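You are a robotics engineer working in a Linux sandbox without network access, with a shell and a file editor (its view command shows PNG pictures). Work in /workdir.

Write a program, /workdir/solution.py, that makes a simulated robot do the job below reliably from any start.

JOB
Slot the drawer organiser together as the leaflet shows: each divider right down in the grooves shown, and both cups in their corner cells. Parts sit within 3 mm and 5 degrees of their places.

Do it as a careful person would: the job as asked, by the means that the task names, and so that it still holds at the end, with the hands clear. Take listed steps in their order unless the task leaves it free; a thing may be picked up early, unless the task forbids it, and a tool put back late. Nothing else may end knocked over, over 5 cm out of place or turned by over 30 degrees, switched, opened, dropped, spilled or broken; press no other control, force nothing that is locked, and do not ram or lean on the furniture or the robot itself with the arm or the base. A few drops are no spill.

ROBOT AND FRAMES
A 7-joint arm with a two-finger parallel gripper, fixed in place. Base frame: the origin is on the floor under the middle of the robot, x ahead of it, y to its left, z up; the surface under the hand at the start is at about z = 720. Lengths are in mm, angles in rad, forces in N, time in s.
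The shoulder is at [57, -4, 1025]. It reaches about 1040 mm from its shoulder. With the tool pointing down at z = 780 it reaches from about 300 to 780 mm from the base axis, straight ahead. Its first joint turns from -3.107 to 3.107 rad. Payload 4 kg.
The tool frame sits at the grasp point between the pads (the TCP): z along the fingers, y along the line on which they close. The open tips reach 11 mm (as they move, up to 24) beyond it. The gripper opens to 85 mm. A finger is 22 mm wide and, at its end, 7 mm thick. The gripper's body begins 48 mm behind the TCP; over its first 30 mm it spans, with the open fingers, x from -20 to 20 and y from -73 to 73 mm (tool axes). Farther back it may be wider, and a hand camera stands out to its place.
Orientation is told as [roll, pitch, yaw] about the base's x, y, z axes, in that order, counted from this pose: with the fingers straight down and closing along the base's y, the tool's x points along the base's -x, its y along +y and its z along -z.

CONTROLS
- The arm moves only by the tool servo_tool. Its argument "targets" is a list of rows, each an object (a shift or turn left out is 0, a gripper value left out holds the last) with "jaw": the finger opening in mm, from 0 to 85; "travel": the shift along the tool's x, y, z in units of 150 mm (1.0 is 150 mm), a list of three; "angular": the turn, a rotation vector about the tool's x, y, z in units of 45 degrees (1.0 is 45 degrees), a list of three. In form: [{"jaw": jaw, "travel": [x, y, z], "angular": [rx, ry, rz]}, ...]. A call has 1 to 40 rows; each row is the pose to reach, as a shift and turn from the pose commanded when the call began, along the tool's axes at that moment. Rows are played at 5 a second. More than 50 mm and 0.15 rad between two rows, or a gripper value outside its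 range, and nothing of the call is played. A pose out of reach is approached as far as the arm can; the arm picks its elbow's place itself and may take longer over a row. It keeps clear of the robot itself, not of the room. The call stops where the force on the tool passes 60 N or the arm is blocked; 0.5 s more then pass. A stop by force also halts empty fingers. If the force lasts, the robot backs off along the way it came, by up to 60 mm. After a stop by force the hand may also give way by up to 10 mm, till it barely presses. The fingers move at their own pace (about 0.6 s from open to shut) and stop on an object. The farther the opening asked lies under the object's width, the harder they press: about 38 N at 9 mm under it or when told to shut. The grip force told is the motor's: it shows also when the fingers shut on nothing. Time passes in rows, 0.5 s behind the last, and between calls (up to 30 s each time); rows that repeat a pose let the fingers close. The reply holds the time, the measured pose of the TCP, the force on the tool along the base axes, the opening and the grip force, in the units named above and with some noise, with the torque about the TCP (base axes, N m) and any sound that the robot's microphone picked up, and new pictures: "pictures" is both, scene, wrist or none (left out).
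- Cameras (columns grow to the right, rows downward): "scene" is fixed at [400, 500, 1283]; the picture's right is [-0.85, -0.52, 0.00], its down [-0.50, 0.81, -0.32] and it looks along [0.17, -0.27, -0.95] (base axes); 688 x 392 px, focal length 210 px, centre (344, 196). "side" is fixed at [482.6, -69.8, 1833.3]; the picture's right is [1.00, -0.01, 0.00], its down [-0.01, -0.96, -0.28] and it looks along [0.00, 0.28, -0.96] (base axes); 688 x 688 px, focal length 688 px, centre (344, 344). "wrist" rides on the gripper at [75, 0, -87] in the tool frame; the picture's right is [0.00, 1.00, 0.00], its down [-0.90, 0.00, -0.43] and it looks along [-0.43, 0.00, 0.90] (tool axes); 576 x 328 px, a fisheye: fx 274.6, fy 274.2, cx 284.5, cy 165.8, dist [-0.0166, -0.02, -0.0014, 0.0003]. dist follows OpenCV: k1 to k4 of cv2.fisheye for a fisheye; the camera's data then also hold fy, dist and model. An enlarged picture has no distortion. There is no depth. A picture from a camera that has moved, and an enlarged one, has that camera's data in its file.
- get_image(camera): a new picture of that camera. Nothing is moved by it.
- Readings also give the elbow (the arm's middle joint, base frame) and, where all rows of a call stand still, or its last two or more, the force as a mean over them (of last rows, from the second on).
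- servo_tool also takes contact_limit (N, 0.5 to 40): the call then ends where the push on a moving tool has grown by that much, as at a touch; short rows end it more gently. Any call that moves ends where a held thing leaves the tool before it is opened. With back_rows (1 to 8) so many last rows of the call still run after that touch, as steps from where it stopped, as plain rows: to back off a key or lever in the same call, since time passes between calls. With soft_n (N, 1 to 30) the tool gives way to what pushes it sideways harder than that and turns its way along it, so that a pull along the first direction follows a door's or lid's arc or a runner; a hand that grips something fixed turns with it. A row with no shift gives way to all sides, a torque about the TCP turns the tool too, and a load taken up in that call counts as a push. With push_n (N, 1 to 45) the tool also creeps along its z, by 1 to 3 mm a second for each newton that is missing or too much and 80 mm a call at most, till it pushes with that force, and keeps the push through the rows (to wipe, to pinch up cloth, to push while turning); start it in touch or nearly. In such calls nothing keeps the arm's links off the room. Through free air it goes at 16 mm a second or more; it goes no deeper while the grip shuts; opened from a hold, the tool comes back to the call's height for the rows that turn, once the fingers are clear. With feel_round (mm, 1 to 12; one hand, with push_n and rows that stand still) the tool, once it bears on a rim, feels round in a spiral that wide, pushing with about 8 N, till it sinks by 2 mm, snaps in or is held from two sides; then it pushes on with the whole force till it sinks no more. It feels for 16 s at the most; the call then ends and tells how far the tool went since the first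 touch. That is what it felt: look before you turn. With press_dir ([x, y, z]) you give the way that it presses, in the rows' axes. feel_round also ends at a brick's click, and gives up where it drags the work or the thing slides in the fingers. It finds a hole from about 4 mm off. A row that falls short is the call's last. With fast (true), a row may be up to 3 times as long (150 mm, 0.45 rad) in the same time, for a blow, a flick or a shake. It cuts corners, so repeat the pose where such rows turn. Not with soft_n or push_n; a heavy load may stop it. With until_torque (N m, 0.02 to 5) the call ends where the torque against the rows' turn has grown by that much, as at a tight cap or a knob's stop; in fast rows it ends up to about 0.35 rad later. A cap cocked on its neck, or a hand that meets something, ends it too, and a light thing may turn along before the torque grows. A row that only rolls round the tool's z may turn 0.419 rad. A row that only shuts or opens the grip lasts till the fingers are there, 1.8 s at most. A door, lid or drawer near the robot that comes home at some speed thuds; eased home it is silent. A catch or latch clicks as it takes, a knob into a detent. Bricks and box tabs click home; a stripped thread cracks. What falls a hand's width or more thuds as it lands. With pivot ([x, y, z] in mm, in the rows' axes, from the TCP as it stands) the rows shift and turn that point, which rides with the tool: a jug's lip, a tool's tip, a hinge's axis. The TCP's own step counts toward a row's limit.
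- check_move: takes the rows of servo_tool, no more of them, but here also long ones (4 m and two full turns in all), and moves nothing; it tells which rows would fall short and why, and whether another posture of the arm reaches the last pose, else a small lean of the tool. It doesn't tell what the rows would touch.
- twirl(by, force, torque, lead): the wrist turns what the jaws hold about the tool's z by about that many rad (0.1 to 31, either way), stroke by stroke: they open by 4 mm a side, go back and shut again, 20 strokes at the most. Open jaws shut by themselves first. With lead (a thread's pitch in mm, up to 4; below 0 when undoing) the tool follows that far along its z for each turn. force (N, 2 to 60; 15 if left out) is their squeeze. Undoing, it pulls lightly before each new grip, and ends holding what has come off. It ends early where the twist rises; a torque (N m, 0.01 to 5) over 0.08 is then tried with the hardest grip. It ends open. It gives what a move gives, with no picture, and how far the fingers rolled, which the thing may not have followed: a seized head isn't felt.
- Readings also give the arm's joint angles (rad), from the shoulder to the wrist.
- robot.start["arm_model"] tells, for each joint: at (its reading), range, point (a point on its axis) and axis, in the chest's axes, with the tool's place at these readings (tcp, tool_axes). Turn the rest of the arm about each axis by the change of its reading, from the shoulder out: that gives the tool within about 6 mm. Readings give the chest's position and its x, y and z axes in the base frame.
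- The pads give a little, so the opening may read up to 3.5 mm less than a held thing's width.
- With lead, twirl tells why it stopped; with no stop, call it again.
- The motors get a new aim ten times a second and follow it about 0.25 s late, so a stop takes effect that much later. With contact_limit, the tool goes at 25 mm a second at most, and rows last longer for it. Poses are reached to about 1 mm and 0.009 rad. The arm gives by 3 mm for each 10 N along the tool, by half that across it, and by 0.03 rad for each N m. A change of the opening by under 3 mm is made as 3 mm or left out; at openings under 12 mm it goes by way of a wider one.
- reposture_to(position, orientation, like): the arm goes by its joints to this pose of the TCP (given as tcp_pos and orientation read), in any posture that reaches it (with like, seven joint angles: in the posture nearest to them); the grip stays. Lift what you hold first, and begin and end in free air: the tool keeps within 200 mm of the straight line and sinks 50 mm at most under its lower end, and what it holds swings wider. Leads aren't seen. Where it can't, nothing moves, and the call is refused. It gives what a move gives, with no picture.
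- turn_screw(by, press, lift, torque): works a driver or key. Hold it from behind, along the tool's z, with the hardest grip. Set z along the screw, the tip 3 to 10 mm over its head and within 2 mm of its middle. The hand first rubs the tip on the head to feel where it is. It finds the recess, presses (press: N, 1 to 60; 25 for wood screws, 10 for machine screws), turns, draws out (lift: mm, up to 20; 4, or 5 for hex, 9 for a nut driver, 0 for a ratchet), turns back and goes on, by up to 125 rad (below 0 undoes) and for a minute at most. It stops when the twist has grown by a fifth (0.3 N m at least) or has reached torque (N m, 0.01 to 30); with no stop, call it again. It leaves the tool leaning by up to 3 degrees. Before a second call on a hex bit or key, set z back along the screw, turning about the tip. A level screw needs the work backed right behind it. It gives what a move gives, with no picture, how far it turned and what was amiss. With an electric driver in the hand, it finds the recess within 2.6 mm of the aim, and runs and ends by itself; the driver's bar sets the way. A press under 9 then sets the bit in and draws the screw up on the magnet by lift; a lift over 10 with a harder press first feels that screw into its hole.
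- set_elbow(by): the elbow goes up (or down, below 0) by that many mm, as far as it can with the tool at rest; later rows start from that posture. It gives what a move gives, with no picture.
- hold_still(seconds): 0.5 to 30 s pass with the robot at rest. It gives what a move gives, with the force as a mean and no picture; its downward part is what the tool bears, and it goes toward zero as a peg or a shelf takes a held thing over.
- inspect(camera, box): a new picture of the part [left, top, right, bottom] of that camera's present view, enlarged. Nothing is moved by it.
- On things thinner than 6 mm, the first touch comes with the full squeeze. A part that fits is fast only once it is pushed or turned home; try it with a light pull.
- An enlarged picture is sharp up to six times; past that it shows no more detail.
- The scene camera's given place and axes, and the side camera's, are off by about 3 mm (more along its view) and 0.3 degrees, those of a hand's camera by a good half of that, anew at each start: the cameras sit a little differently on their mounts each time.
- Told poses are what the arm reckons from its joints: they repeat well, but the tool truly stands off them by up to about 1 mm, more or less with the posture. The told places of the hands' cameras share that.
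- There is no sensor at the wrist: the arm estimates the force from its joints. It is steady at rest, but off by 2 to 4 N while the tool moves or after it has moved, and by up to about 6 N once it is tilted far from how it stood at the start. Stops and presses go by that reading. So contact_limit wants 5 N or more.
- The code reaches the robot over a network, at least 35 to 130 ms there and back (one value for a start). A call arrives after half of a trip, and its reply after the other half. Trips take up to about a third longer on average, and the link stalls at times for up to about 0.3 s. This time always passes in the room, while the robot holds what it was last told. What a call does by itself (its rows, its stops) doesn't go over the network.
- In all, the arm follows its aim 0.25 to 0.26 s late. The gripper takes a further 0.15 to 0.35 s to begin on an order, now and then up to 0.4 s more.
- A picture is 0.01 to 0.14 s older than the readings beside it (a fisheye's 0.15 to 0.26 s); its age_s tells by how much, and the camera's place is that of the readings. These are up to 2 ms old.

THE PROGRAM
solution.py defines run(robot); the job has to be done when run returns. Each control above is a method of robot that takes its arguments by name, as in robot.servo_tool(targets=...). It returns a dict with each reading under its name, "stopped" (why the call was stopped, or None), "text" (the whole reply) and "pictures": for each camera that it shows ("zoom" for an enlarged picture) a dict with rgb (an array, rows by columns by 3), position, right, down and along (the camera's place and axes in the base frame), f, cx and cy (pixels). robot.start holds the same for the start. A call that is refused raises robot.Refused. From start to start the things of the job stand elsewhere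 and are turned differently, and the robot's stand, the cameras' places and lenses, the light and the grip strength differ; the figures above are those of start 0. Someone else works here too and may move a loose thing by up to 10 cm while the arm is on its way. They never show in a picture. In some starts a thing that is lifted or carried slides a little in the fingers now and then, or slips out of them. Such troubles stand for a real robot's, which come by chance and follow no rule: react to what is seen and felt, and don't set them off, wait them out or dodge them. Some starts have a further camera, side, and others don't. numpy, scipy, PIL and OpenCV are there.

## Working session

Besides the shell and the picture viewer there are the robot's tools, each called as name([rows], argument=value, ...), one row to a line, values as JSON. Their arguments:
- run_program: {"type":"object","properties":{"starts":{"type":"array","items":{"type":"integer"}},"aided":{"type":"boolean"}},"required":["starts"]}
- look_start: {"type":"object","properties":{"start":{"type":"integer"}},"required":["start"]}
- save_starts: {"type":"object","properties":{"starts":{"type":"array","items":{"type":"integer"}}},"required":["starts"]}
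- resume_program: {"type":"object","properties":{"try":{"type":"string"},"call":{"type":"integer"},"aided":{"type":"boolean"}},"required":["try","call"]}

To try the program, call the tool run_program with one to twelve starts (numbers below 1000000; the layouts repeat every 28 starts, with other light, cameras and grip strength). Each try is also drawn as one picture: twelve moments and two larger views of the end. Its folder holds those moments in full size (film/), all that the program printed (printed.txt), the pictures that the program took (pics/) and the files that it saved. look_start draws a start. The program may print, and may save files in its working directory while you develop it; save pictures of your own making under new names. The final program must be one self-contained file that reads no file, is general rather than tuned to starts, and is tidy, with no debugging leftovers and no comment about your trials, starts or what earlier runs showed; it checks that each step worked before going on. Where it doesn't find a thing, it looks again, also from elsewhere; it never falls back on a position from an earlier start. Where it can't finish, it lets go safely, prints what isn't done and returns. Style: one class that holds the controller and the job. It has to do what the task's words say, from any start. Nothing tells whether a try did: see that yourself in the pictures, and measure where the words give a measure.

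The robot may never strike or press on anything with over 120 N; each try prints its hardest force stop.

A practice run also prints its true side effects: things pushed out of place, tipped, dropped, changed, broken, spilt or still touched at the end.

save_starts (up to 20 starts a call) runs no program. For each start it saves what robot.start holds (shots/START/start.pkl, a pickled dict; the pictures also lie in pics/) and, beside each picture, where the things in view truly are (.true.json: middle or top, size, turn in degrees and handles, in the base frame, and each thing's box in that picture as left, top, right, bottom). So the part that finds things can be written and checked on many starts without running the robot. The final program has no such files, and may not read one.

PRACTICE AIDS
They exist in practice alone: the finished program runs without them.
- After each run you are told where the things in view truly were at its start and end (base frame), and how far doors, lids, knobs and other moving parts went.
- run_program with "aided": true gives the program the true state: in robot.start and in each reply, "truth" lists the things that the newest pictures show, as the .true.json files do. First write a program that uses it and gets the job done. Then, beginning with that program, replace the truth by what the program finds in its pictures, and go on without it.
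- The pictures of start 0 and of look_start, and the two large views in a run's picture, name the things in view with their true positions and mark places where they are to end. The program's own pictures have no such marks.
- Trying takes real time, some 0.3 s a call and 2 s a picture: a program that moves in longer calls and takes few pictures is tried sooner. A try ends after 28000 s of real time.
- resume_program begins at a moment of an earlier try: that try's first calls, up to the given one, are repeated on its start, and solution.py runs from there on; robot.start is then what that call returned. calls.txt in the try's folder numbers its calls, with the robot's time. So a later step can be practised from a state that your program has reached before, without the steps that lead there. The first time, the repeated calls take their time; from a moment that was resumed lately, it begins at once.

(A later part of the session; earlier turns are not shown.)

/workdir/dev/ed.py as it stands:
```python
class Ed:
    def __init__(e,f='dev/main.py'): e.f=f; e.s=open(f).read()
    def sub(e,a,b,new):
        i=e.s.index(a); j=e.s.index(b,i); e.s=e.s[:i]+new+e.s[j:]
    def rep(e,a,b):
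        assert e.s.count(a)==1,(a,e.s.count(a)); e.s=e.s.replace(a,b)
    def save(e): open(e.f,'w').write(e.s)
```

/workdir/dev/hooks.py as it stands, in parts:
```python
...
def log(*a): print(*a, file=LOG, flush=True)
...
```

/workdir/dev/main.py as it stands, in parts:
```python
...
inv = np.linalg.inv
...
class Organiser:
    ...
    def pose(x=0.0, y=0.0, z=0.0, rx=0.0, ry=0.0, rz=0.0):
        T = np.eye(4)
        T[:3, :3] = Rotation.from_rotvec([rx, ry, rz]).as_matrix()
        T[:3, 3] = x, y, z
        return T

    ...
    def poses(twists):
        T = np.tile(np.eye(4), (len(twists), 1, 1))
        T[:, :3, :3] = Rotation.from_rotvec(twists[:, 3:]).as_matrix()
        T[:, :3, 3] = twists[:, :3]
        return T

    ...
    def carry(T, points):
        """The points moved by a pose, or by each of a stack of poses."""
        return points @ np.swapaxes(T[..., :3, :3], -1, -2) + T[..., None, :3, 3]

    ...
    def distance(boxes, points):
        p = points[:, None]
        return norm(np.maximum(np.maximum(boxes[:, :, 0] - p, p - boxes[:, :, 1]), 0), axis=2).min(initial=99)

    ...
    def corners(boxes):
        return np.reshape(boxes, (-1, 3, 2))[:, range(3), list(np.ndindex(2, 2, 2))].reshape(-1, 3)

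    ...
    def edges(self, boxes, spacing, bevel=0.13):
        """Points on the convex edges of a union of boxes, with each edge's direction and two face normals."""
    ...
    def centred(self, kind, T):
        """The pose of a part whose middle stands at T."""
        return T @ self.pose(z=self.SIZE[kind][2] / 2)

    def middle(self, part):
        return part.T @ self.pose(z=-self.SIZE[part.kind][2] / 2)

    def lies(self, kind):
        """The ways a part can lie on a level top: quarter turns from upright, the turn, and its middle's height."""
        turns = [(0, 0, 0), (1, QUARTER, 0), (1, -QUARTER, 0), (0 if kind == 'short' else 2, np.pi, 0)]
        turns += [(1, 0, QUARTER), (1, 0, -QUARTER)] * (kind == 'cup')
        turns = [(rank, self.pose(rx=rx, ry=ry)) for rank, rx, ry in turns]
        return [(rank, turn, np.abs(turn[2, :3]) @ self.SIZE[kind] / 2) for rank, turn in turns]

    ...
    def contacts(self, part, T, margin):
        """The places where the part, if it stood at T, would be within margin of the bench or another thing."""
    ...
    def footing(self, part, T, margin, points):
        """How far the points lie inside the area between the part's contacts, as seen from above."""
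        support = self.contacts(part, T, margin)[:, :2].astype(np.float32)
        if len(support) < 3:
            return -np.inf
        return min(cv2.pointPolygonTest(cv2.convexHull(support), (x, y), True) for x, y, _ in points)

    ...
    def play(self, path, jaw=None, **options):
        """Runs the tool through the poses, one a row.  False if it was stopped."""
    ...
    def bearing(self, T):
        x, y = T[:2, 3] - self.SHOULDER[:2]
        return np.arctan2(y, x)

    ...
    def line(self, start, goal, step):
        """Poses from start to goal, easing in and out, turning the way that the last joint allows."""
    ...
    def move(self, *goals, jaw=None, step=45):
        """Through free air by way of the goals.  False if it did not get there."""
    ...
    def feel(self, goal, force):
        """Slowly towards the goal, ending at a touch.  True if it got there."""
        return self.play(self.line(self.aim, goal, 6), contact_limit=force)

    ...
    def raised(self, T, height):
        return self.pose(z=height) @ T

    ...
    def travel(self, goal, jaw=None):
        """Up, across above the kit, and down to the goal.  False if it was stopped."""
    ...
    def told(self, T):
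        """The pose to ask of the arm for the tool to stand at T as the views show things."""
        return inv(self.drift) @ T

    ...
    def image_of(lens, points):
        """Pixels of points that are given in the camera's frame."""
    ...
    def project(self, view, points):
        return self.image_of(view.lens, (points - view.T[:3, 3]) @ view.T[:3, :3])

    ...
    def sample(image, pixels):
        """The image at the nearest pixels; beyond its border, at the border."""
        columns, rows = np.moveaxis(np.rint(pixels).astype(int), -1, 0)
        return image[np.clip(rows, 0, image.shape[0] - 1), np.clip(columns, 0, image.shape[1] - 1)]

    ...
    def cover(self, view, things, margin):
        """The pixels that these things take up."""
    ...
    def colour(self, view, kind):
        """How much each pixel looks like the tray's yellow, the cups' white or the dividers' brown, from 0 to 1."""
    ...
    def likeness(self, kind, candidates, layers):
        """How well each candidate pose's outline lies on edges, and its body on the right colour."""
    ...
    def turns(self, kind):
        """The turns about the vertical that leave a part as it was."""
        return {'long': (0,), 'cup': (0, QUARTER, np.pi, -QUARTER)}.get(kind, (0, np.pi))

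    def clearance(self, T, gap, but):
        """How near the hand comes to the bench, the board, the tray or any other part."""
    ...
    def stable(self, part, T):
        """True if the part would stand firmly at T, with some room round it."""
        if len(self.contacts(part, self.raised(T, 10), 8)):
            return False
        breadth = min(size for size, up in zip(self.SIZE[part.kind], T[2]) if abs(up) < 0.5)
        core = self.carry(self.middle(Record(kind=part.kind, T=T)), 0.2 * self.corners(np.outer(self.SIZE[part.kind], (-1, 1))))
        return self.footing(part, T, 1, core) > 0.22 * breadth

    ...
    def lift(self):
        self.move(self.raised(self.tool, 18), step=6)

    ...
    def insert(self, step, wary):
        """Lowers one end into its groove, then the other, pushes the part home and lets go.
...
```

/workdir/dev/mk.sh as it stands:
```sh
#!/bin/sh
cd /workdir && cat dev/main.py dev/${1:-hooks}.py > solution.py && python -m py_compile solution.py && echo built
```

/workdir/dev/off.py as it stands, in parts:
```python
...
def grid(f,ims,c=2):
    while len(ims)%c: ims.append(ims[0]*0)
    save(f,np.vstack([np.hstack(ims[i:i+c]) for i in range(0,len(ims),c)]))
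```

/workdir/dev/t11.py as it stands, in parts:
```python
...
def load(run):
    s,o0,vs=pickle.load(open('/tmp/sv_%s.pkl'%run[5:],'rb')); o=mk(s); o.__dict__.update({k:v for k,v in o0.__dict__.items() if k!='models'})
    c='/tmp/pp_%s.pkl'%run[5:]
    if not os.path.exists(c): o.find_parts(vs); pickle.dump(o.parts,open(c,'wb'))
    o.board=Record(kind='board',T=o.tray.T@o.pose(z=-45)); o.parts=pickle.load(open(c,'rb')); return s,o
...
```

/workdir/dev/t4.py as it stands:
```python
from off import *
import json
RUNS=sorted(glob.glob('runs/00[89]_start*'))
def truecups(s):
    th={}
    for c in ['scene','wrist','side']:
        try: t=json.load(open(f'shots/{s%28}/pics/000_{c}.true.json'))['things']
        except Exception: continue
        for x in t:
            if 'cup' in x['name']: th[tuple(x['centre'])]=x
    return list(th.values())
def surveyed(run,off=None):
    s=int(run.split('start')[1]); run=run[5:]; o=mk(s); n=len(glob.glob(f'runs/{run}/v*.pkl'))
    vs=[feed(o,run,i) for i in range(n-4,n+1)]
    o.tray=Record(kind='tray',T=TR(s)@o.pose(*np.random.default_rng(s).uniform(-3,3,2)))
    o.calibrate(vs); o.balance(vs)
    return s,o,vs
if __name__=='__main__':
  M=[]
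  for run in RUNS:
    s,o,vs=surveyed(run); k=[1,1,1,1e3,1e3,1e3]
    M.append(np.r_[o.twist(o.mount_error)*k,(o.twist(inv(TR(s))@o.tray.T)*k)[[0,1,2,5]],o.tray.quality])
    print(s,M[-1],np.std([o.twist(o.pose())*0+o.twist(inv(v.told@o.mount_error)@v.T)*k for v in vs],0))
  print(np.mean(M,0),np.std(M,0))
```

```bash
cd /workdir && cat > dev/e10.py <<'E'
import sys; sys.path.insert(0,'dev')
from ed import Ed
e=Ed('dev/main.py')
R=e.rep
R("""                boxes += [[(side * 181, side * 193), (-73, 73), (0, 8)], [(-126, 126), (side * 105, side * 112), (0, 8)]]
""","""                boxes += [[(side * 181, side * 193), (-73, 73), (0, 8)],
                          [(-126, 126), (side * 105, side * 112), (0, 8)]]
""")
R("""        return not len(self.contacts(part, part.T, -2.5)) and self.footing(part, part.T, 4, [self.middle(part)[:3, 3]]) > -6
""","""        return (not len(self.contacts(part, part.T, -2.5))
                and self.footing(part, part.T, 4, [self.middle(part)[:3, 3]]) > -6)
""")
R("""        slopes = np.stack([self.image_of(view.lens, points + 0.01 * e) - pixels for e in np.eye(3)], axis=2) / 0.01 / zoom
""","""        slopes = np.stack([self.image_of(view.lens, points + 0.01 * axis) - pixels for axis in np.eye(3)], axis=2)
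        slopes /= 0.01 * zoom
""")
R("""            grids = [pixels[:, None] + zoom * (shift * along[:, None] + steps[:, None] * across[:, None]) for shift in shifts]
            return np.mean([cv2.remap(image, grid.astype(np.float32), None, cv2.INTER_CUBIC) for grid in grids], axis=0)
""","""            grids = [pixels[:, None] + zoom * (shift * along[:, None] + steps[:, None] * across[:, None])
                     for shift in shifts]
            return np.mean([cv2.remap(image, grid.astype(np.float32), None, cv2.INTER_CUBIC) for grid in grids], axis=0)
""")
R("""            ways = self.models[thing.kind].edges.way[np.concatenate([np.zeros(0, int)] + [c for _, i, c in sight if i == t])]
            lengthwise = ways[:, 0] != 0
""","""            shown = [index for _, i, chosen in sight if i == t for index in chosen]
            lengthwise = self.models[thing.kind].edges.way[shown, 0] != 0
""")
R("""            x, y = np.moveaxis(self.image_of(view.lens, self.carry(to_camera, outline.point + outline.way)) - pixels, -1, 0)
            ray = inv(to_camera)[:, None, :3, 3] - outline.point
            shown = (((ray * outline.n1).sum(2) > 0) | ((ray * outline.n2).sum(2) > 0)) * self.sample(view.usable, pixels)
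            found = self.sample(field, pixels)
            edge += (shown * ((y * y - x * x) * found[..., 0] - 2 * x * y * found[..., 1]) / (x * x + y * y + 0.01)).sum(1)
""","""            ahead = self.image_of(view.lens, self.carry(to_camera, outline.point + outline.way))
            x, y = np.moveaxis(ahead - pixels, -1, 0)
            ray = inv(to_camera)[:, None, :3, 3] - outline.point
            facing = ((ray * outline.n1).sum(2) > 0) | ((ray * outline.n2).sum(2) > 0)
            shown = facing * self.sample(view.usable, pixels)
            found = self.sample(field, pixels)
            agreement = ((y * y - x * x) * found[..., 0] - 2 * x * y * found[..., 1]) / (x * x + y * y + 0.01)
            edge += (shown * agreement).sum(1)
""")
R("""            scores = np.concatenate([self.likeness(kind, seeds[i:i + 2000], layers) for i in range(0, len(seeds), 2000)])
""","""            batches = np.split(seeds, range(2000, len(seeds), 2000))
            scores = np.concatenate([self.likeness(kind, batch, layers) for batch in batches])
""")
R("""        seeds = self.poses(self.random.uniform([150, -700, self.RIM, 0, 0, 0], [850, 700, self.RIM, 0, 0, np.pi], (25000, 6)))
""","""        low, high = (150, -700, self.RIM, 0, 0, 0), (850, 700, self.RIM, 0, 0, np.pi)
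        seeds = self.poses(self.random.uniform(low, high, (25000, 6)))
""")
R("""        swing = place @ self.pose(rz=self.bearing(place)) @ self.pose(ry=-0.03) @ self.pose(rz=-self.bearing(place)) @ inv(place)
""","""        place = place @ self.pose(rz=self.bearing(place))
        swing = place @ self.pose(ry=-0.03) @ inv(place)
""")
R("""            self.move(self.pose(rz=bearing) @ self.pose(560, 0, 1080, rz=np.pi) @ self.DOWN @ self.pose(ry=0.25), jaw=85)
""","""            high = self.pose(rz=bearing) @ self.pose(560, 0, 1080, rz=np.pi) @ self.DOWN
            self.move(high @ self.pose(ry=0.25), jaw=85)
""")
R("""        tilts[:, 3:5] = self.random.normal(size=(len(tilts), 2)) * spread * (self.random.uniform(size=(len(tilts), 2)) < 0.6)
""","""        tilts[:, 3:5] = self.random.normal(size=(len(tilts), 2)) * spread
        tilts[:, 3:5] *= self.random.uniform(size=(len(tilts), 2)) < 0.6
""")
R("""            options = [Record(kind=kind, T=self.centred(kind, middle @ flip), step=None, fallen=fallen) for flip in flips]
""","""            options = [Record(kind=kind, T=self.centred(kind, middle @ flip), step=None, fallen=fallen)
                       for flip in flips]
""")
R("""        colours = [self.colour(view, kind) * np.where(self.cover(view, self.parts, 2), 0.7 * fallen, 1) for view in views]
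""","""        colours = [self.colour(view, kind) * np.where(self.cover(view, self.parts, 2), 0.7 * fallen, 1)
                   for view in views]
""")
R("""            part = Record(kind=kind, T=self.tray.T @ self.pose(x, y, self.BOARD_TOP + 40, rz=turn), step=None, fallen=False)
""","""            T = self.tray.T @ self.pose(x, y, self.BOARD_TOP + self.SIZE[kind][2], rz=turn)
            part = Record(kind=kind, T=T, step=None, fallen=False)
""")
R("""        for (roll, yaw), turn, shift, lean in product(skews, self.turns('cup' if kind == 'cup' else 'short'), shifts, leans):
""","""        turns = self.turns('cup') if kind == 'cup' else (0, np.pi)
        for (roll, yaw), turn, shift, lean in product(skews, turns, shifts, leans):
""")
R("""                ranks = [rank for rank, turn, height in self.lies(kind) if turn[2, :3] @ T[:3, 2] < -0.55
                         and ((self.carry(T, hand) - centre) @ turn[2, :3]).min() > -height - dip] if len(patch) > 3 else []
""","""                if len(patch) < 4:
                    continue
                ranks = [rank for rank, turn, height in self.lies(kind) if turn[2, :3] @ T[:3, 2] < -0.55
                         and ((self.carry(T, hand) - centre) @ turn[2, :3]).min() > -height - dip]
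""")
R("""        core = self.carry(self.middle(Record(kind=part.kind, T=T)), 0.2 * self.corners(np.outer(self.SIZE[part.kind], (-1, 1))))
        return self.footing(part, T, 1, core) > 0.22 * breadth
""","""        core = 0.2 * self.corners(np.outer(self.SIZE[part.kind], (-1, 1)))
        return self.footing(part, T, 1, self.carry(self.middle(Record(kind=part.kind, T=T)), core)) > 0.22 * breadth
""")
R("""            if (self.clearance(tool, self.grasp.width, part) > 0.5 and self.clearance(tool, self.grasp.opening, part) > 1.5
                    and self.stable(part, T)):
""","""            if (self.clearance(tool, self.grasp.width, part) > 0.5
                    and self.clearance(tool, self.grasp.opening, part) > 1.5 and self.stable(part, T)):
""")
R('''        """Presses the shut fingertips on a part and draws it to where it can be gripped.  False if there is no such place."""
''','''        """Draws a part under the shut fingertips to a place where it can be gripped.  False if there is none."""
''')
R("""            if any(len(self.contacts(part, self.pose(*shift * share + [0, 0, 1.5]) @ start, -1)) for share in (0.3, 0.6, 1.1)):
""","""            on_the_way = (self.pose(*shift * share + [0, 0, 1.5]) @ start for share in (0.3, 0.6, 1.1))
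            if any(len(self.contacts(part, T, -1)) for T in on_the_way):
""")
R("""        if cost < np.inf and self.travel(self.told(self.raised(T, 15)), jaw=0) and not self.feel(self.told(self.raised(T, -8)), 8):
            self.play(self.line(self.aim, self.pose(*shift) @ self.aim, 4), push_n=10)
            part.T = self.pose(*shift) @ start
            self.lift()
        return cost < np.inf
""","""        if cost == np.inf:
            return False
        if self.travel(self.told(self.raised(T, 15)), jaw=0) and not self.feel(self.told(self.raised(T, -8)), 8):
            self.play(self.line(self.aim, self.pose(*shift) @ self.aim, 4), push_n=10)
            part.T = self.pose(*shift) @ start
            self.lift()
        return True
""")
R("""        middle = self.middle(part)[None, :3, 3]
        for other in sorted(self.parts, key=lambda other: self.distance(self.models[other.kind].boxes, self.carry(inv(other.T), middle))):
""","""        def remoteness(other):
            return self.distance(self.models[other.kind].boxes, (inv(other.T) @ self.middle(part))[None, :3, 3])

        for other in sorted(self.parts, key=remoteness):
""")
R("""        strip = np.stack(np.meshgrid(end * (self.SIZE[part.kind][0] / 2 + shifts), np.linspace(-1.5, 1.5, 31), 0), axis=-1)
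        pixels = self.project(view, self.carry(part.T, strip[:, :, 0])).astype(np.float32)
        profile = np.log(cv2.remap(view.sharp, pixels, None, cv2.INTER_LINEAR, borderMode=cv2.BORDER_REPLICATE).mean(0) + 25)
""","""        strip = np.meshgrid(end * (self.SIZE[part.kind][0] / 2 + shifts), np.linspace(-1.5, 1.5, 31), 0)
        pixels = self.project(view, self.carry(part.T, np.concatenate(strip, axis=-1))).astype(np.float32)
        strip = cv2.remap(view.sharp, pixels, None, cv2.INTER_LINEAR, borderMode=cv2.BORDER_REPLICATE)
        profile = np.log(strip.mean(0) + 25)
""")
R('''        """Presses the shut fingertips on the step's seat near both ends.  Gives the heights felt, from the right one."""
''','''        """Presses the shut fingertips on the step's part near both ends.  Gives by how much it stands too high."""
''')
R("""        high = lambda angle, turn: self.pose(rz=angle) @ self.pose(480, 0, 1090, rz=turn) @ self.DOWN
        goal = high(bearing, np.pi)
""","""        def high(angle, turn):
            return self.pose(rz=angle) @ self.pose(480, 0, 1090, rz=turn) @ self.DOWN

        goal = high(bearing, np.pi)
""")
e.save()
E
python3 dev/e10.py && awk 'length>120{print FILENAME":"NR": "length}' dev/main.py; python3 -c "
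import ast;ast.parse(open('/workdir/dev/main.py').read())"; cat dev/s4.py; cat dev/t7.py | head -30
python3 - <<'E'
import pickle
for s in range(28):
    d=pickle.load(open(f'/workdir/shots/{s}/start.pkl','rb')); print(d['chest position'],d['tcp_pos'],end=' ; ')
E
```

```text
from s1 import *
C=pickle.load(open('dev/cases.pkl','rb'))
for i in map(int,sys.argv[1:]):
    run,kind,n,near,tr,_=C[i]
    o,vs,near,_=case(run,kind,n); t=time.time()
    p=o.seek(kind,vs,near,True,6 if norm(near-tr[:2])>60 else 0)
    print(i,run[-3:],kind,p and '%s axis %s q%.2f err %.0f'%(lie(o,p),(inv(o.tray.T)@p.T)[:3,2].round(1),p.quality,norm((inv(o.tray.T)@o.middle(p))[:3,3]-tr)),p and kind=='cup' and '%.0f'%o.openness(p,vs),'%.0fs'%(time.time()-t),flush=True)
from t4 import *
import os
for run in RUNS[int(sys.argv[1])::2]:
    c='/tmp/sv_%s.pkl'%run[5:]
    if not os.path.exists(c): pickle.dump(surveyed(run),open(c,'wb'))
    s,o,vs=pickle.load(open(c,'rb')); t=time.time(); o.models={k:o.build_model(k) for k in o.SIZE}
    o.board=Record(kind="board",T=o.tray.T@o.pose(z=-45)); o.find_parts(vs); out=''
    for p in o.parts:
        if p.kind=='cup':
            c=(p.T@o.pose(z=-27))[:3,3]; tr=min(truecups(s),key=lambda x:norm(c-x['centre']))
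            out+=' %s q%.2f tilt %.0f/%d'%((c-tr['centre']).round(),p.quality,np.degrees(np.arccos(p.T[2,2])),tr['tilt'])
    print(s,len(o.parts),out,[round(float(p.quality),2) for p in o.parts if p.kind=='long'],round(time.time()-t,1))
[-0.1, -0.0, 1024.9] [448.7, 63.2, 1080.5] ; [-0.0, 0.2, 1024.9] [471.0, -51.1, 1075.2] ; [0.2, 0.0, 1024.7] [491.9, 49.9, 1043.1] ; [-0.1, 0.1, 1024.9] [449.0, 100.3, 1088.3] ; [0.0, 0.1, 1025.0] [117.7, 444.3, 1009.6] ; [-0.1, -0.0, 1025.0] [459.3, -4.1, 1028.8] ; [0.1, -0.0, 1024.8] [254.1, 389.3, 1077.9] ; [0.0, 0.0, 1024.8] [348.7, 297.5, 1012.5] ; [0.0, 0.0, 1024.8] [469.6, -8.8, 1035.2] ; [0.0, 0.0, 1024.8] [519.2, -160.5, 1008.5] ; [0.0, 0.1, 1024.7] [172.4, 426.4, 1084.7] ; [-0.0, -0.0, 1024.8] [258.2, 380.7, 1035.6] ; [-0.1, 0.0, 1024.8] [422.7, 182.1, 1076.5] ; [0.0, 0.0, 1024.9] [465.4, 280.6, 1018.9] ; [0.0, 0.0, 1024.8] [454.8, 66.3, 1022.4] ; [0.1, 0.1, 1024.8] [509.2, -177.2, 1030.7] ; [-0.1, -0.1, 1024.8] [331.9, 356.6, 1069.8] ; [-0.1, -0.1, 1024.8] [444.2, 118.1, 1062.5] ; [-0.1, -0.1, 1024.9] [368.5, 275.1, 1009.4] ; [0.0, 0.1, 1024.9] [519.7, -84.3, 992.4] ; [0.1, -0.0, 1024.7] [457.9, -44.9, 1028.1] ; [-0.0, -0.1, 1024.8] [467.1, -73.5, 1037.8] ; [0.1, -0.0, 1024.6] [190.0, 418.7, 1016.9] ; [0.0, 0.1, 1025.0] [542.3, -27.2, 987.1] ; [-0.0, -0.1, 1024.8] [430.9, 258.7, 1066.1] ; [-0.0, -0.1, 1024.8] [513.7, -177.4, 1011.2] ; [0.1, -0.2, 1024.8] [453.0, 77.7, 1061.8] ; [0.1, -0.1, 1024.7] [192.6, 417.8, 982.7] ; 
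```

```bash
cd /workdir && cp dev/main.py dev/main_v7.py && sh dev/mk.sh
```

```text
built
```

run_program(starts=[178,179,180,181,182,183,184,185,186,187,188,189], aided=true)

```text
start 178: the program ran to its end; ended at 646 s after 332 calls; force stops 0; side effects: none; picture: runs/024_start178/film.png
truly, at the start (base frame, mm): long divider middle [368.0, 241.0, 752.0], turned -45.0 degrees; cross divider middle [302.0, 497.0, 752.0], turned -45.0 degrees; square cup middle [245.0, 711.0, 747.0], turned -131.0 degrees; long divider middle [558.0, 431.0, 752.0], turned -45.0 degrees; cross divider middle [624.0, 175.0, 752.0], turned -45.0 degrees; square cup middle [750.0, 134.0, 759.0], turned -45.0 degrees; short divider middle [308.0, 576.0, 752.0], turned -45.0 degrees; short divider middle [226.0, 495.0, 752.0], turned -45.0 degrees; short divider middle [704.0, 180.0, 752.0], turned -45.0 degrees; short divider middle [622.0, 99.0, 752.0], turned -45.0 degrees; short divider middle [661.0, 60.0, 752.0], turned -45.0 degrees; bamboo drawer tray middle [463.0, 336.0, 754.0], turned -45.0 degrees; organiser kit board middle [463.0, 336.0, 732.0], turned -45.0 degrees
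truly, at the end (base frame, mm): long divider middle [441.0, 313.0, 757.0], turned -45.0 degrees; cross divider middle [544.0, 257.0, 757.0], turned -45.0 degrees; square cup middle [520.0, 189.0, 764.0], turned -135.0 degrees; long divider middle [488.0, 360.0, 757.0], turned -45.0 degrees; cross divider middle [500.0, 301.0, 757.0], turned -45.0 degrees; square cup middle [613.0, 283.0, 764.0], turned -45.0 degrees; short divider middle [430.0, 464.0, 757.0], turned -45.0 degrees; short divider middle [469.0, 425.0, 757.0], turned -45.0 degrees; short divider middle [507.0, 387.0, 757.0], turned -45.0 degrees; short divider middle [422.0, 379.0, 757.0], turned 135.0 degrees; short divider middle [337.0, 371.0, 757.0], turned -45.0 degrees; bamboo drawer tray middle [464.0, 336.0, 754.0], turned -45.0 degrees; organiser kit board middle [463.0, 336.0, 732.0], turned -45.0 degrees; organiser leaflet middle [690.0, 567.0, 853.0], turned -38.0 degrees
truly, parts that move: vice handle turns from 0 (shut) to 4900 (open) degrees: 0 at the start, 0 to 0 on the way, 0 at the end; vice jaw slides from -2 (shut) to 55 (open) mm: -2 at the start, -2 to -2 on the way, -2 at the end
SLID 28 cross 0.76 -2.1
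NOINSERT ('cross', 112.1, 0) view 28 call 88
STOP 185 stopped in row 8: the held thing left the tool; the commanded pose is now the measured one
seek short v58 (201 8 -21 up -0.76 -0.65 -0.00) q 0.93 7s
seek short v61 (201 8 -21 up 0.76 0.65 -0.01) q 0.89 10s
setdown short (-285 -119 -42 up 0.00 -1.00 0.00) call 212
setdown short (-197 -121 -25 up 0.00 -0.00 1.00) call 228
SLID 68 short 0.45 2.2
NOINSERT ('short', -60, 0) view 68 call 240
placed 11 views 93 real 522

start 179: the program ran to its end; ended at 577 s after 296 calls; force stops 0; side effects: none; picture: runs/024_start179/film.png
truly, at the start (base frame, mm): long divider middle [474.0, 206.0, 752.0], turned -45.0 degrees; cross divider middle [408.0, 462.0, 752.0], turned -45.0 degrees; square cup middle [399.0, 639.0, 759.0], turned -40.0 degrees; long divider middle [664.0, 395.0, 752.0], turned -45.0 degrees; cross divider middle [730.0, 139.0, 752.0], turned -45.0 degrees; square cup middle [940.0, 80.0, 753.0], turned 141.0 degrees; short divider middle [414.0, 541.0, 752.0], turned -45.0 degrees; short divider middle [332.0, 460.0, 752.0], turned -45.0 degrees; short divider middle [810.0, 145.0, 752.0], turned -45.0 degrees; short divider middle [728.0, 64.0, 752.0], turned -45.0 degrees; short divider middle [767.0, 25.0, 752.0], turned -45.0 degrees; bamboo drawer tray middle [569.0, 301.0, 754.0], turned -45.0 degrees; organiser kit board middle [569.0, 301.0, 732.0], turned -45.0 degrees
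truly, at the end (base frame, mm): long divider middle [547.0, 278.0, 757.0], turned -45.0 degrees; cross divider middle [650.0, 222.0, 757.0], turned -45.0 degrees; square cup middle [719.0, 247.0, 764.0], turned -45.0 degrees; long divider middle [594.0, 324.0, 757.0], turned -45.0 degrees; cross divider middle [606.0, 266.0, 757.0], turned -45.0 degrees; square cup middle [627.0, 153.0, 764.0], turned 135.0 degrees; short divider middle [536.0, 429.0, 757.0], turned -45.0 degrees; short divider middle [575.0, 390.0, 757.0], turned -45.0 degrees; short divider middle [529.0, 343.0, 757.0], turned -46.0 degrees; short divider middle [614.0, 351.0, 757.0], turned -45.0 degrees; short divider middle [443.0, 336.0, 757.0], turned -45.0 degrees; bamboo drawer tray middle [570.0, 301.0, 754.0], turned -45.0 degrees; organiser kit board middle [570.0, 301.0, 732.0], turned -45.0 degrees; organiser leaflet middle [740.0, 559.0, 853.0], turned -42.0 degrees
truly, parts that move: vice handle turns from 0 (shut) to 4900 (open) degrees: 0 at the start, 0 to 0 on the way, 0 at the end; vice jaw slides from -2 (shut) to 55 (open) mm: -2 at the start, -2 to -2 on the way, -2 at the end
SLID 52 short 0.97 2.1
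NOINSERT ('short', -60, 0) view 52 call 174
SLID 72 cup 1.00 -0.0
setdown cup (-241 -117 -18 up 0.00 0.00 1.00) call 255
FORGET cup (-241 -117 -18 up 0.00 0.00 1.00) view 73 call 258
NOPICK ('cup', 143.1, -66) 73
seek cup v76 (-235 -117 -18 up -0.00 -0.00 1.00) q 0.81 22s
seek cup v79 (-235 -117 -18 up -0.00 0.00 1.00) q 0.80 21s
placed 11 views 86 real 514

start 180: the program ran to its end; ended at 540 s after 268 calls; force stops 0; side effects: none; picture: runs/024_start180/film.png
truly, at the start (base frame, mm): long divider middle [439.0, 100.0, 752.0], turned -45.0 degrees; cross divider middle [373.0, 356.0, 752.0], turned -45.0 degrees; square cup middle [300.0, 543.0, 754.0], turned 128.0 degrees; long divider middle [629.0, 289.0, 752.0], turned -45.0 degrees; cross divider middle [695.0, 33.0, 752.0], turned -45.0 degrees; square cup middle [872.0, 23.0, 759.0], turned 20.0 degrees; short divider middle [378.0, 435.0, 752.0], turned -45.0 degrees; short divider middle [297.0, 353.0, 752.0], turned -45.0 degrees; short divider middle [774.0, 39.0, 752.0], turned -45.0 degrees; short divider middle [693.0, -43.0, 752.0], turned -45.0 degrees; short divider middle [732.0, -81.0, 752.0], turned -45.0 degrees; bamboo drawer tray middle [534.0, 194.0, 754.0], turned -45.0 degrees; organiser kit board middle [534.0, 194.0, 732.0], turned -45.0 degrees
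truly, at the end (base frame, mm): long divider middle [512.0, 172.0, 757.0], turned -45.0 degrees; cross divider middle [615.0, 116.0, 757.0], turned -45.0 degrees; square cup middle [685.0, 141.0, 764.0], turned 45.0 degrees; long divider middle [559.0, 218.0, 757.0], turned -45.0 degrees; cross divider middle [571.0, 160.0, 757.0], turned -45.0 degrees; square cup middle [591.0, 47.0, 764.0], turned -45.0 degrees; short divider middle [501.0, 323.0, 757.0], turned -45.0 degrees; short divider middle [540.0, 284.0, 757.0], turned -45.0 degrees; short divider middle [578.0, 245.0, 757.0], turned -45.0 degrees; short divider middle [493.0, 238.0, 757.0], turned -45.0 degrees; short divider middle [407.0, 230.0, 757.0], turned -45.0 degrees; bamboo drawer tray middle [535.0, 194.0, 754.0], turned -45.0 degrees; organiser kit board middle [534.0, 194.0, 732.0], turned -45.0 degrees; organiser leaflet middle [778.0, 384.0, 853.0], turned -44.0 degrees
truly, parts that move: vice handle turns from 0 (shut) to 4900 (open) degrees: 0 at the start, 0 to 0 on the way, 0 at the end
setdown cup (-264 -120 -18 up -0.00 -0.00 1.00) call 242
placed 11 views 75 real 449

start 181: the program ran to its end; ended at 518 s after 269 calls; force stops 0; side effects: none; picture: runs/024_start181/film.png
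truly, at the start (base frame, mm): long divider middle [333.0, 206.0, 752.0], turned -45.0 degrees; cross divider middle [267.0, 462.0, 752.0], turned -45.0 degrees; square cup middle [259.0, 638.0, 759.0], turned 92.0 degrees; long divider middle [523.0, 395.0, 752.0], turned -45.0 degrees; cross divider middle [589.0, 139.0, 752.0], turned -45.0 degrees; square cup middle [734.0, 83.0, 759.0], turned -131.0 degrees; short divider middle [272.0, 541.0, 752.0], turned -45.0 degrees; short divider middle [191.0, 460.0, 752.0], turned -45.0 degrees; short divider middle [668.0, 145.0, 752.0], turned -45.0 degrees; short divider middle [587.0, 64.0, 752.0], turned -45.0 degrees; short divider middle [626.0, 25.0, 752.0], turned -45.0 degrees
truly, at the end (base frame, mm): long divider middle [405.0, 278.0, 757.0], turned -45.0 degrees; cross divider middle [508.0, 222.0, 757.0], turned -45.0 degrees; square cup middle [484.0, 154.0, 764.0], turned 45.0 degrees; long divider middle [452.0, 325.0, 757.0], turned -45.0 degrees; cross divider middle [465.0, 266.0, 757.0], turned -45.0 degrees; square cup middle [578.0, 246.0, 764.0], turned -135.0 degrees; short divider middle [394.0, 429.0, 757.0], turned -45.0 degrees; short divider middle [433.0, 390.0, 757.0], turned -45.0 degrees; short divider middle [472.0, 351.0, 757.0], turned -45.0 degrees; short divider middle [387.0, 344.0, 757.0], turned -45.0 degrees; short divider middle [301.0, 336.0, 757.0], turned -45.0 degrees; bamboo drawer tray middle [429.0, 301.0, 754.0], turned -45.0 degrees; organiser kit board middle [428.0, 301.0, 732.0], turned -45.0 degrees; organiser leaflet middle [674.0, 540.0, 853.0], turned -52.0 degrees
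truly, parts that move: vice handle turns from 0 (shut) to 4900 (open) degrees: 0 at the start, 0 to 0 on the way, 0 at the end; vice jaw slides from -2 (shut) to 55 (open) mm: -2 at the start, -2 to -2 on the way, -2 at the end
SLID 22 cross 0.92 4.3
NOINSERT ('cross', 50.2, 0) view 22 call 67
placed 11 views 79 real 447

start 182: the program ran to its end; ended at 657 s after 320 calls; force stops 0; side effects: none; picture: runs/024_start182/film.png
truly, at the start (base frame, mm): long divider middle [439.0, 241.0, 752.0], turned -45.0 degrees; cross divider middle [373.0, 497.0, 752.0], turned -45.0 degrees; square cup middle [289.0, 683.0, 753.0], turned -62.0 degrees; long divider middle [629.0, 430.0, 752.0], turned -45.0 degrees; cross divider middle [695.0, 175.0, 752.0], turned -45.0 degrees; square cup middle [890.0, 145.0, 759.0], turned 25.0 degrees; short divider middle [378.0, 576.0, 752.0], turned -45.0 degrees; short divider middle [297.0, 495.0, 752.0], turned -45.0 degrees; short divider middle [774.0, 180.0, 752.0], turned -45.0 degrees; short divider middle [693.0, 99.0, 752.0], turned -45.0 degrees; short divider middle [732.0, 60.0, 752.0], turned -45.0 degrees; bamboo drawer tray middle [534.0, 336.0, 754.0], turned -45.0 degrees; organiser kit board middle [534.0, 336.0, 732.0], turned -45.0 degrees
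truly, at the end (base frame, mm): long divider middle [512.0, 313.0, 757.0], turned -45.0 degrees; cross divider middle [615.0, 257.0, 757.0], turned -45.0 degrees; square cup middle [590.0, 189.0, 764.0], turned -135.0 degrees; long divider middle [558.0, 360.0, 757.0], turned -45.0 degrees; cross divider middle [571.0, 301.0, 757.0], turned -45.0 degrees; square cup middle [683.0, 282.0, 764.0], turned 45.0 degrees; short divider middle [500.0, 465.0, 757.0], turned -45.0 degrees; short divider middle [539.0, 426.0, 757.0], turned -45.0 degrees; short divider middle [578.0, 387.0, 757.0], turned -45.0 degrees; short divider middle [493.0, 379.0, 757.0], turned -44.0 degrees; short divider middle [407.0, 372.0, 757.0], turned -45.0 degrees; bamboo drawer tray middle [535.0, 336.0, 754.0], turned -45.0 degrees; organiser kit board middle [534.0, 336.0, 732.0], turned -45.0 degrees; organiser leaflet middle [773.0, 520.0, 853.0], turned -49.0 degrees
truly, parts that move: vice handle turns from 0 (shut) to 4900 (open) degrees: 0 at the start, 0 to 0 on the way, 0 at the end; vice jaw slides from -2 (shut) to 55 (open) mm: -2 at the start, -2 to -2 on the way, -2 at the end
NOINSERT ('short', -60, 66.2) view 42 call 136
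setdown cup (-262 -117 -18 up 0.00 0.00 1.00) call 240
STOP 248 stopped in row 5: the held thing left the tool; the commanded pose is now the measured one
NOINSERT ('cup', 143.1, 66) view 71 call 248
seek cup v74 (-263 -117 -18 up 0.00 0.00 1.00) q 0.82 20s
seek cup v77 (-263 -117 -18 up 0.00 0.00 1.00) q 0.84 20s
setdown cup (-267 -116 -18 up 0.00 -0.00 1.00) call 294
placed 11 views 90 real 547

start 183: the program ran to its end; ended at 639 s after 322 calls; force stops 0; side effects: none; picture: runs/024_start183/film.png
truly, at the start (base frame, mm): long divider middle [475.0, 206.0, 752.0], turned -45.0 degrees; cross divider middle [408.0, 462.0, 752.0], turned -45.0 degrees; square cup middle [353.0, 607.0, 759.0], turned -132.0 degrees; long divider middle [664.0, 395.0, 752.0], turned -45.0 degrees; cross divider middle [730.0, 139.0, 752.0], turned -45.0 degrees; square cup middle [934.0, 78.0, 754.0], turned 173.0 degrees; short divider middle [414.0, 541.0, 752.0], turned -45.0 degrees; short divider middle [332.0, 460.0, 752.0], turned -45.0 degrees; short divider middle [810.0, 145.0, 752.0], turned -45.0 degrees; short divider middle [728.0, 63.0, 752.0], turned -45.0 degrees; short divider middle [767.0, 25.0, 752.0], turned -45.0 degrees
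truly, at the end (base frame, mm): long divider middle [547.0, 278.0, 757.0], turned -45.0 degrees; cross divider middle [649.0, 221.0, 757.0], turned -45.0 degrees; square cup middle [719.0, 247.0, 764.0], turned -45.0 degrees; long divider middle [594.0, 324.0, 757.0], turned -45.0 degrees; cross divider middle [606.0, 266.0, 757.0], turned -45.0 degrees; square cup middle [625.0, 153.0, 764.0], turned 135.0 degrees; short divider middle [536.0, 429.0, 757.0], turned -45.0 degrees; short divider middle [575.0, 390.0, 757.0], turned -45.0 degrees; short divider middle [529.0, 343.0, 757.0], turned -45.0 degrees; short divider middle [614.0, 351.0, 757.0], turned -45.0 degrees; short divider middle [443.0, 336.0, 757.0], turned -45.0 degrees; bamboo drawer tray middle [570.0, 301.0, 754.0], turned -45.0 degrees; organiser kit board middle [570.0, 301.0, 732.0], turned -45.0 degrees; organiser leaflet middle [837.0, 482.0, 853.0], turned -60.0 degrees
truly, parts that move: vice handle turns from 0 (shut) to 4900 (open) degrees: 0 at the start, 0 to 0 on the way, 0 at the end; vice jaw slides from -2 (shut) to 55 (open) mm: -2 at the start, -2 to -2 on the way, -2 at the end
SLID 46 short 0.35 3.6
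NOINSERT ('short', -5, 66.2) view 46 call 151
NOINSERT ('short', -5, 66.2) view 53 call 172
STOP 249 stopped in row 11: the held thing left the tool; the commanded pose is now the measured one
NOINSERT ('cup', 143.1, 66) view 74 call 249
seek cup v77 (-233 66 -6 up -0.00 -0.00 1.00) q 0.79 10s
seek cup v80 (-233 66 -6 up 0.00 -0.00 1.00) q 0.77 26s
setdown cup (-321 -99 -18 up -0.00 -0.00 1.00) call 294
placed 11 views 93 real 540

start 184: the program ran to its end; ended at 568 s after 285 calls; force stops 0; side effects: none; picture: runs/024_start184/film.png
truly, at the start (base frame, mm): long divider middle [368.0, 312.0, 752.0], turned -45.0 degrees; cross divider middle [302.0, 568.0, 752.0], turned -45.0 degrees; square cup middle [246.0, 776.0, 754.0], turned 15.0 degrees; long divider middle [558.0, 501.0, 752.0], turned -45.0 degrees; cross divider middle [624.0, 245.0, 752.0], turned -45.0 degrees; square cup middle [778.0, 177.0, 759.0], turned -97.0 degrees; short divider middle [308.0, 647.0, 752.0], turned -45.0 degrees; short divider middle [226.0, 566.0, 752.0], turned -45.0 degrees; short divider middle [704.0, 251.0, 752.0], turned -45.0 degrees; short divider middle [622.0, 170.0, 752.0], turned -45.0 degrees; short divider middle [661.0, 131.0, 752.0], turned -45.0 degrees; bamboo drawer tray middle [463.0, 406.0, 754.0], turned -45.0 degrees; organiser kit board middle [463.0, 406.0, 732.0], turned -45.0 degrees
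truly, at the end (base frame, mm): long divider middle [440.0, 384.0, 757.0], turned -45.0 degrees; cross divider middle [543.0, 329.0, 757.0], turned -45.0 degrees; square cup middle [519.0, 261.0, 764.0], turned -45.0 degrees; long divider middle [487.0, 431.0, 757.0], turned -45.0 degrees; cross divider middle [498.0, 372.0, 757.0], turned -45.0 degrees; square cup middle [612.0, 354.0, 764.0], turned -45.0 degrees; short divider middle [429.0, 536.0, 757.0], turned -45.0 degrees; short divider middle [468.0, 497.0, 757.0], turned -45.0 degrees; short divider middle [507.0, 458.0, 757.0], turned -45.0 degrees; short divider middle [421.0, 450.0, 757.0], turned -45.0 degrees; short divider middle [335.0, 443.0, 757.0], turned -45.0 degrees; bamboo drawer tray middle [463.0, 408.0, 754.0], turned -45.0 degrees; organiser kit board middle [463.0, 407.0, 732.0], turned -45.0 degrees; organiser leaflet middle [643.0, 698.0, 853.0], turned -58.0 degrees
truly, parts that move: vice handle turns from 0 (shut) to 4900 (open) degrees: 0 at the start, 0 to 0 on the way, 0 at the end; vice jaw slides from -2 (shut) to 55 (open) mm: -2 at the start, -2 to -2 on the way, -2 at the end
STOP 192 stopped in row 5: the held thing left the tool; the commanded pose is now the measured one
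seek short v60 (335 -56 -25 up -0.00 0.00 -1.00) q 0.80 3s
seek short v63 (335 -56 -25 up -0.00 0.00 -1.00) q 0.81 5s
setdown cup (277 -116 -18 up -0.00 -0.00 1.00) call 259
placed 11 views 82 real 477

start 185: the program ran to its end; ended at 525 s after 267 calls; force stops 0; side effects: none; picture: runs/024_start185/film.png
truly, at the start (base frame, mm): long divider middle [404.0, 276.0, 752.0], turned -45.0 degrees; cross divider middle [337.0, 532.0, 752.0], turned -45.0 degrees; square cup middle [287.0, 749.0, 753.0], turned -55.0 degrees; long divider middle [593.0, 466.0, 752.0], turned -45.0 degrees; cross divider middle [660.0, 210.0, 752.0], turned -45.0 degrees; square cup middle [803.0, 167.0, 759.0], turned -133.0 degrees; short divider middle [343.0, 612.0, 752.0], turned -45.0 degrees; short divider middle [262.0, 530.0, 752.0], turned -45.0 degrees; short divider middle [739.0, 216.0, 752.0], turned -45.0 degrees; short divider middle [658.0, 134.0, 752.0], turned -45.0 degrees; short divider middle [697.0, 95.0, 752.0], turned -45.0 degrees; bamboo drawer tray middle [499.0, 371.0, 754.0], turned -45.0 degrees; organiser kit board middle [499.0, 371.0, 732.0], turned -45.0 degrees
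truly, at the end (base frame, mm): long divider middle [476.0, 348.0, 757.0], turned -45.0 degrees; cross divider middle [579.0, 293.0, 757.0], turned -45.0 degrees; square cup middle [555.0, 224.0, 764.0], turned 45.0 degrees; long divider middle [523.0, 395.0, 757.0], turned -45.0 degrees; cross divider middle [535.0, 337.0, 757.0], turned -45.0 degrees; square cup middle [649.0, 318.0, 764.0], turned -135.0 degrees; short divider middle [466.0, 499.0, 757.0], turned -45.0 degrees; short divider middle [504.0, 461.0, 757.0], turned -45.0 degrees; short divider middle [543.0, 422.0, 757.0], turned -45.0 degrees; short divider middle [458.0, 415.0, 757.0], turned -44.0 degrees; short divider middle [372.0, 407.0, 757.0], turned -45.0 degrees; bamboo drawer tray middle [500.0, 371.0, 754.0], turned -45.0 degrees; organiser kit board middle [499.0, 371.0, 732.0], turned -45.0 degrees; organiser leaflet middle [724.0, 537.0, 853.0], turned -48.0 degrees
truly, parts that move: vice handle turns from 0 (shut) to 4900 (open) degrees: 0 at the start, 0 to 0 on the way, 0 at the end; vice jaw slides from -2 (shut) to 55 (open) mm: -2 at the start, -2 to -2 on the way, -2 at the end
setdown cup (-236 -119 -18 up -0.00 0.00 1.00) call 240
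placed 11 views 75 real 436

start 186: the program ran to its end; ended at 503 s after 264 calls; force stops 0; side effects: none; picture: runs/024_start186/film.png
truly, at the start (base frame, mm): long divider middle [475.0, 206.0, 752.0], turned -45.0 degrees; cross divider middle [408.0, 462.0, 752.0], turned -45.0 degrees; square cup middle [364.0, 604.0, 759.0], turned 80.0 degrees; long divider middle [664.0, 395.0, 752.0], turned -45.0 degrees; cross divider middle [730.0, 139.0, 752.0], turned -45.0 degrees; square cup middle [856.0, 99.0, 759.0], turned -45.0 degrees; short divider middle [414.0, 541.0, 752.0], turned -45.0 degrees; short divider middle [332.0, 460.0, 752.0], turned -45.0 degrees; short divider middle [810.0, 145.0, 752.0], turned -45.0 degrees; short divider middle [728.0, 63.0, 752.0], turned -45.0 degrees; short divider middle [767.0, 25.0, 752.0], turned -45.0 degrees; bamboo drawer tray middle [569.0, 300.0, 754.0], turned -45.0 degrees; organiser kit board middle [569.0, 300.0, 732.0], turned -45.0 degrees
truly, at the end (base frame, mm): long divider middle [546.0, 278.0, 757.0], turned -45.0 degrees; cross divider middle [648.0, 222.0, 757.0], turned -45.0 degrees; square cup middle [717.0, 247.0, 764.0], turned 135.0 degrees; long divider middle [593.0, 325.0, 757.0], turned -45.0 degrees; cross divider middle [605.0, 266.0, 757.0], turned -45.0 degrees; square cup middle [625.0, 153.0, 764.0], turned 45.0 degrees; short divider middle [535.0, 429.0, 757.0], turned -45.0 degrees; short divider middle [574.0, 391.0, 757.0], turned -45.0 degrees; short divider middle [527.0, 344.0, 757.0], turned -45.0 degrees; short divider middle [613.0, 352.0, 757.0], turned -45.0 degrees; short divider middle [442.0, 336.0, 757.0], turned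 -45.0 degrees; bamboo drawer tray middle [570.0, 301.0, 754.0], turned -45.0 degrees; organiser kit board middle [569.0, 301.0, 732.0], turned -45.0 degrees; organiser leaflet middle [761.0, 585.0, 853.0], turned -37.0 degrees
truly, parts that move: vice handle turns from 0 (shut) to 4900 (open) degrees: 0 at the start, 0 to 0 on the way, 0 at the end; vice jaw slides from -2 (shut) to 55 (open) mm: -2 at the start, -2 to -2 on the way, -2 at the end
setdown cup (-236 -119 -18 up 0.00 -0.00 1.00) call 238
placed 11 views 74 real 437

start 187: the program ran to its end; ended at 599 s after 307 calls; force stops 0; side effects: none; picture: runs/024_start187/film.png
truly, at the start (base frame, mm): long divider middle [439.0, 170.0, 752.0], turned -45.0 degrees; cross divider middle [373.0, 426.0, 752.0], turned -45.0 degrees; square cup middle [341.0, 604.0, 759.0], turned -141.0 degrees; long divider middle [629.0, 360.0, 752.0], turned -45.0 degrees; cross divider middle [695.0, 104.0, 752.0], turned -45.0 degrees; square cup middle [851.0, 54.0, 759.0], turned -17.0 degrees; short divider middle [378.0, 506.0, 752.0], turned -45.0 degrees; short divider middle [297.0, 424.0, 752.0], turned -45.0 degrees; short divider middle [774.0, 109.0, 752.0], turned -45.0 degrees; short divider middle [693.0, 28.0, 752.0], turned -45.0 degrees; short divider middle [732.0, -11.0, 752.0], turned -45.0 degrees; bamboo drawer tray middle [534.0, 265.0, 754.0], turned -45.0 degrees; organiser kit board middle [534.0, 265.0, 732.0], turned -45.0 degrees
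truly, at the end (base frame, mm): long divider middle [512.0, 242.0, 757.0], turned -45.0 degrees; cross divider middle [614.0, 187.0, 757.0], turned -45.0 degrees; square cup middle [684.0, 211.0, 764.0], turned 135.0 degrees; long divider middle [559.0, 289.0, 757.0], turned -45.0 degrees; cross divider middle [571.0, 230.0, 757.0], turned -45.0 degrees; square cup middle [591.0, 118.0, 764.0], turned 135.0 degrees; short divider middle [501.0, 393.0, 757.0], turned -45.0 degrees; short divider middle [539.0, 355.0, 757.0], turned -45.0 degrees; short divider middle [579.0, 316.0, 757.0], turned -45.0 degrees; short divider middle [493.0, 308.0, 757.0], turned -45.0 degrees; short divider middle [407.0, 300.0, 757.0], turned -45.0 degrees; bamboo drawer tray middle [535.0, 265.0, 754.0], turned -45.0 degrees; organiser kit board middle [534.0, 265.0, 732.0], turned -45.0 degrees; organiser leaflet middle [843.0, 438.0, 853.0], turned -27.0 degrees
truly, parts that move: vice handle turns from 0 (shut) to 4900 (open) degrees: 0 at the start, 0 to 0 on the way, 0 at the end; vice jaw slides from -2 (shut) to 55 (open) mm: -2 at the start, -2 to -2 on the way, -2 at the end
SLID 22 cross 0.88 3.2
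NOINSERT ('cross', 50.2, 0) view 22 call 69
NOPICK ('cup', 143.1, 66) 69
seek cup v72 (-347 72 -18 up -0.00 0.00 1.00) q 0.80 22s
seek cup v75 (-347 73 -18 up 0.00 0.00 1.00) q 0.77 21s
setdown cup (-307 -118 -18 up -0.00 -0.00 1.00) call 281
placed 11 views 88 real 514

start 188: the program ran to its end; ended at 467 s after 249 calls; force stops 0; side effects: none; picture: runs/024_start188/film.png
truly, at the start (base frame, mm): long divider middle [404.0, 206.0, 752.0], turned -45.0 degrees; cross divider middle [337.0, 462.0, 752.0], turned -45.0 degrees; square cup middle [335.0, 626.0, 759.0], turned -22.0 degrees; long divider middle [593.0, 395.0, 752.0], turned -45.0 degrees; cross divider middle [660.0, 139.0, 752.0], turned -45.0 degrees; square cup middle [796.0, 83.0, 759.0], turned 49.0 degrees; short divider middle [343.0, 541.0, 752.0], turned -45.0 degrees; short divider middle [262.0, 460.0, 752.0], turned -45.0 degrees; short divider middle [739.0, 145.0, 752.0], turned -45.0 degrees; short divider middle [658.0, 64.0, 752.0], turned -45.0 degrees; short divider middle [697.0, 25.0, 752.0], turned -45.0 degrees; bamboo drawer tray middle [499.0, 301.0, 754.0], turned -45.0 degrees
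truly, at the end (base frame, mm): long divider middle [476.0, 278.0, 757.0], turned -45.0 degrees; cross divider middle [579.0, 222.0, 757.0], turned -45.0 degrees; square cup middle [554.0, 154.0, 764.0], turned -45.0 degrees; long divider middle [523.0, 325.0, 757.0], turned -45.0 degrees; cross divider middle [535.0, 266.0, 757.0], turned -45.0 degrees; square cup middle [648.0, 247.0, 764.0], turned 45.0 degrees; short divider middle [465.0, 429.0, 757.0], turned -45.0 degrees; short divider middle [504.0, 390.0, 757.0], turned -45.0 degrees; short divider middle [542.0, 352.0, 757.0], turned -45.0 degrees; short divider middle [457.0, 344.0, 757.0], turned -45.0 degrees; short divider middle [372.0, 336.0, 757.0], turned -45.0 degrees; bamboo drawer tray middle [499.0, 301.0, 754.0], turned -45.0 degrees; organiser kit board middle [499.0, 301.0, 732.0], turned -45.0 degrees; organiser leaflet middle [744.0, 504.0, 853.0], turned -40.0 degrees
truly, parts that move: vice handle turns from 0 (shut) to 4900 (open) degrees: 0 at the start, 0 to 0 on the way, 0 at the end; vice jaw slides from -2 (shut) to 55 (open) mm: -2 at the start, -2 to -2 on the way, -2 at the end
placed 11 views 72 real 403

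start 189: the program ran to its end; ended at 613 s after 303 calls; force stops 0; side effects: none; picture: runs/024_start189/film.png
truly, at the start (base frame, mm): long divider middle [439.0, 170.0, 752.0], turned -45.0 degrees; cross divider middle [373.0, 426.0, 752.0], turned -45.0 degrees; square cup middle [371.0, 583.0, 759.0], turned 116.0 degrees; long divider middle [629.0, 360.0, 752.0], turned -45.0 degrees; cross divider middle [695.0, 104.0, 752.0], turned -45.0 degrees; square cup middle [839.0, 80.0, 759.0], turned -48.0 degrees; short divider middle [378.0, 506.0, 752.0], turned -45.0 degrees; short divider middle [297.0, 424.0, 752.0], turned -45.0 degrees; short divider middle [774.0, 109.0, 752.0], turned -45.0 degrees; short divider middle [693.0, 28.0, 752.0], turned -45.0 degrees; short divider middle [732.0, -11.0, 752.0], turned -45.0 degrees
truly, at the end (base frame, mm): long divider middle [512.0, 242.0, 757.0], turned -45.0 degrees; cross divider middle [614.0, 187.0, 757.0], turned -45.0 degrees; square cup middle [684.0, 211.0, 764.0], turned 45.0 degrees; long divider middle [558.0, 289.0, 757.0], turned -45.0 degrees; cross divider middle [571.0, 230.0, 757.0], turned -45.0 degrees; square cup middle [591.0, 119.0, 764.0], turned -45.0 degrees; short divider middle [500.0, 394.0, 757.0], turned -45.0 degrees; short divider middle [539.0, 355.0, 757.0], turned -45.0 degrees; short divider middle [578.0, 316.0, 757.0], turned -45.0 degrees; short divider middle [493.0, 309.0, 757.0], turned -45.0 degrees; short divider middle [407.0, 300.0, 757.0], turned -45.0 degrees; bamboo drawer tray middle [535.0, 265.0, 754.0], turned -45.0 degrees; organiser kit board middle [534.0, 265.0, 732.0], turned -45.0 degrees; organiser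 leaflet middle [740.0, 466.0, 853.0], turned -40.0 degrees
truly, parts that move: vice handle turns from 0 (shut) to 4900 (open) degrees: 0 at the start, 0 to 0 on the way, 0 at the end; vice jaw slides from -2 (shut) to 55 (open) mm: -2 at the start, -2 to -2 on the way, -2 at the end
STOP 213 stopped in row 9: the held thing left the tool; the commanded pose is now the measured one
NOINSERT ('cup', 143.1, 66) view 62 call 213
seek cup v65 (-239 173 -25 up 0.98 -0.11 0.16) q 0.88 9s
seek cup v68 (-239 172 -25 up 0.98 -0.11 0.16) q 0.89 37s
setdown cup (-300 -114 -18 up 0.00 0.00 1.00) call 241
setdown cup (-358 -95 -18 up 0.00 0.00 1.00) call 275
placed 11 views 83 real 533
```

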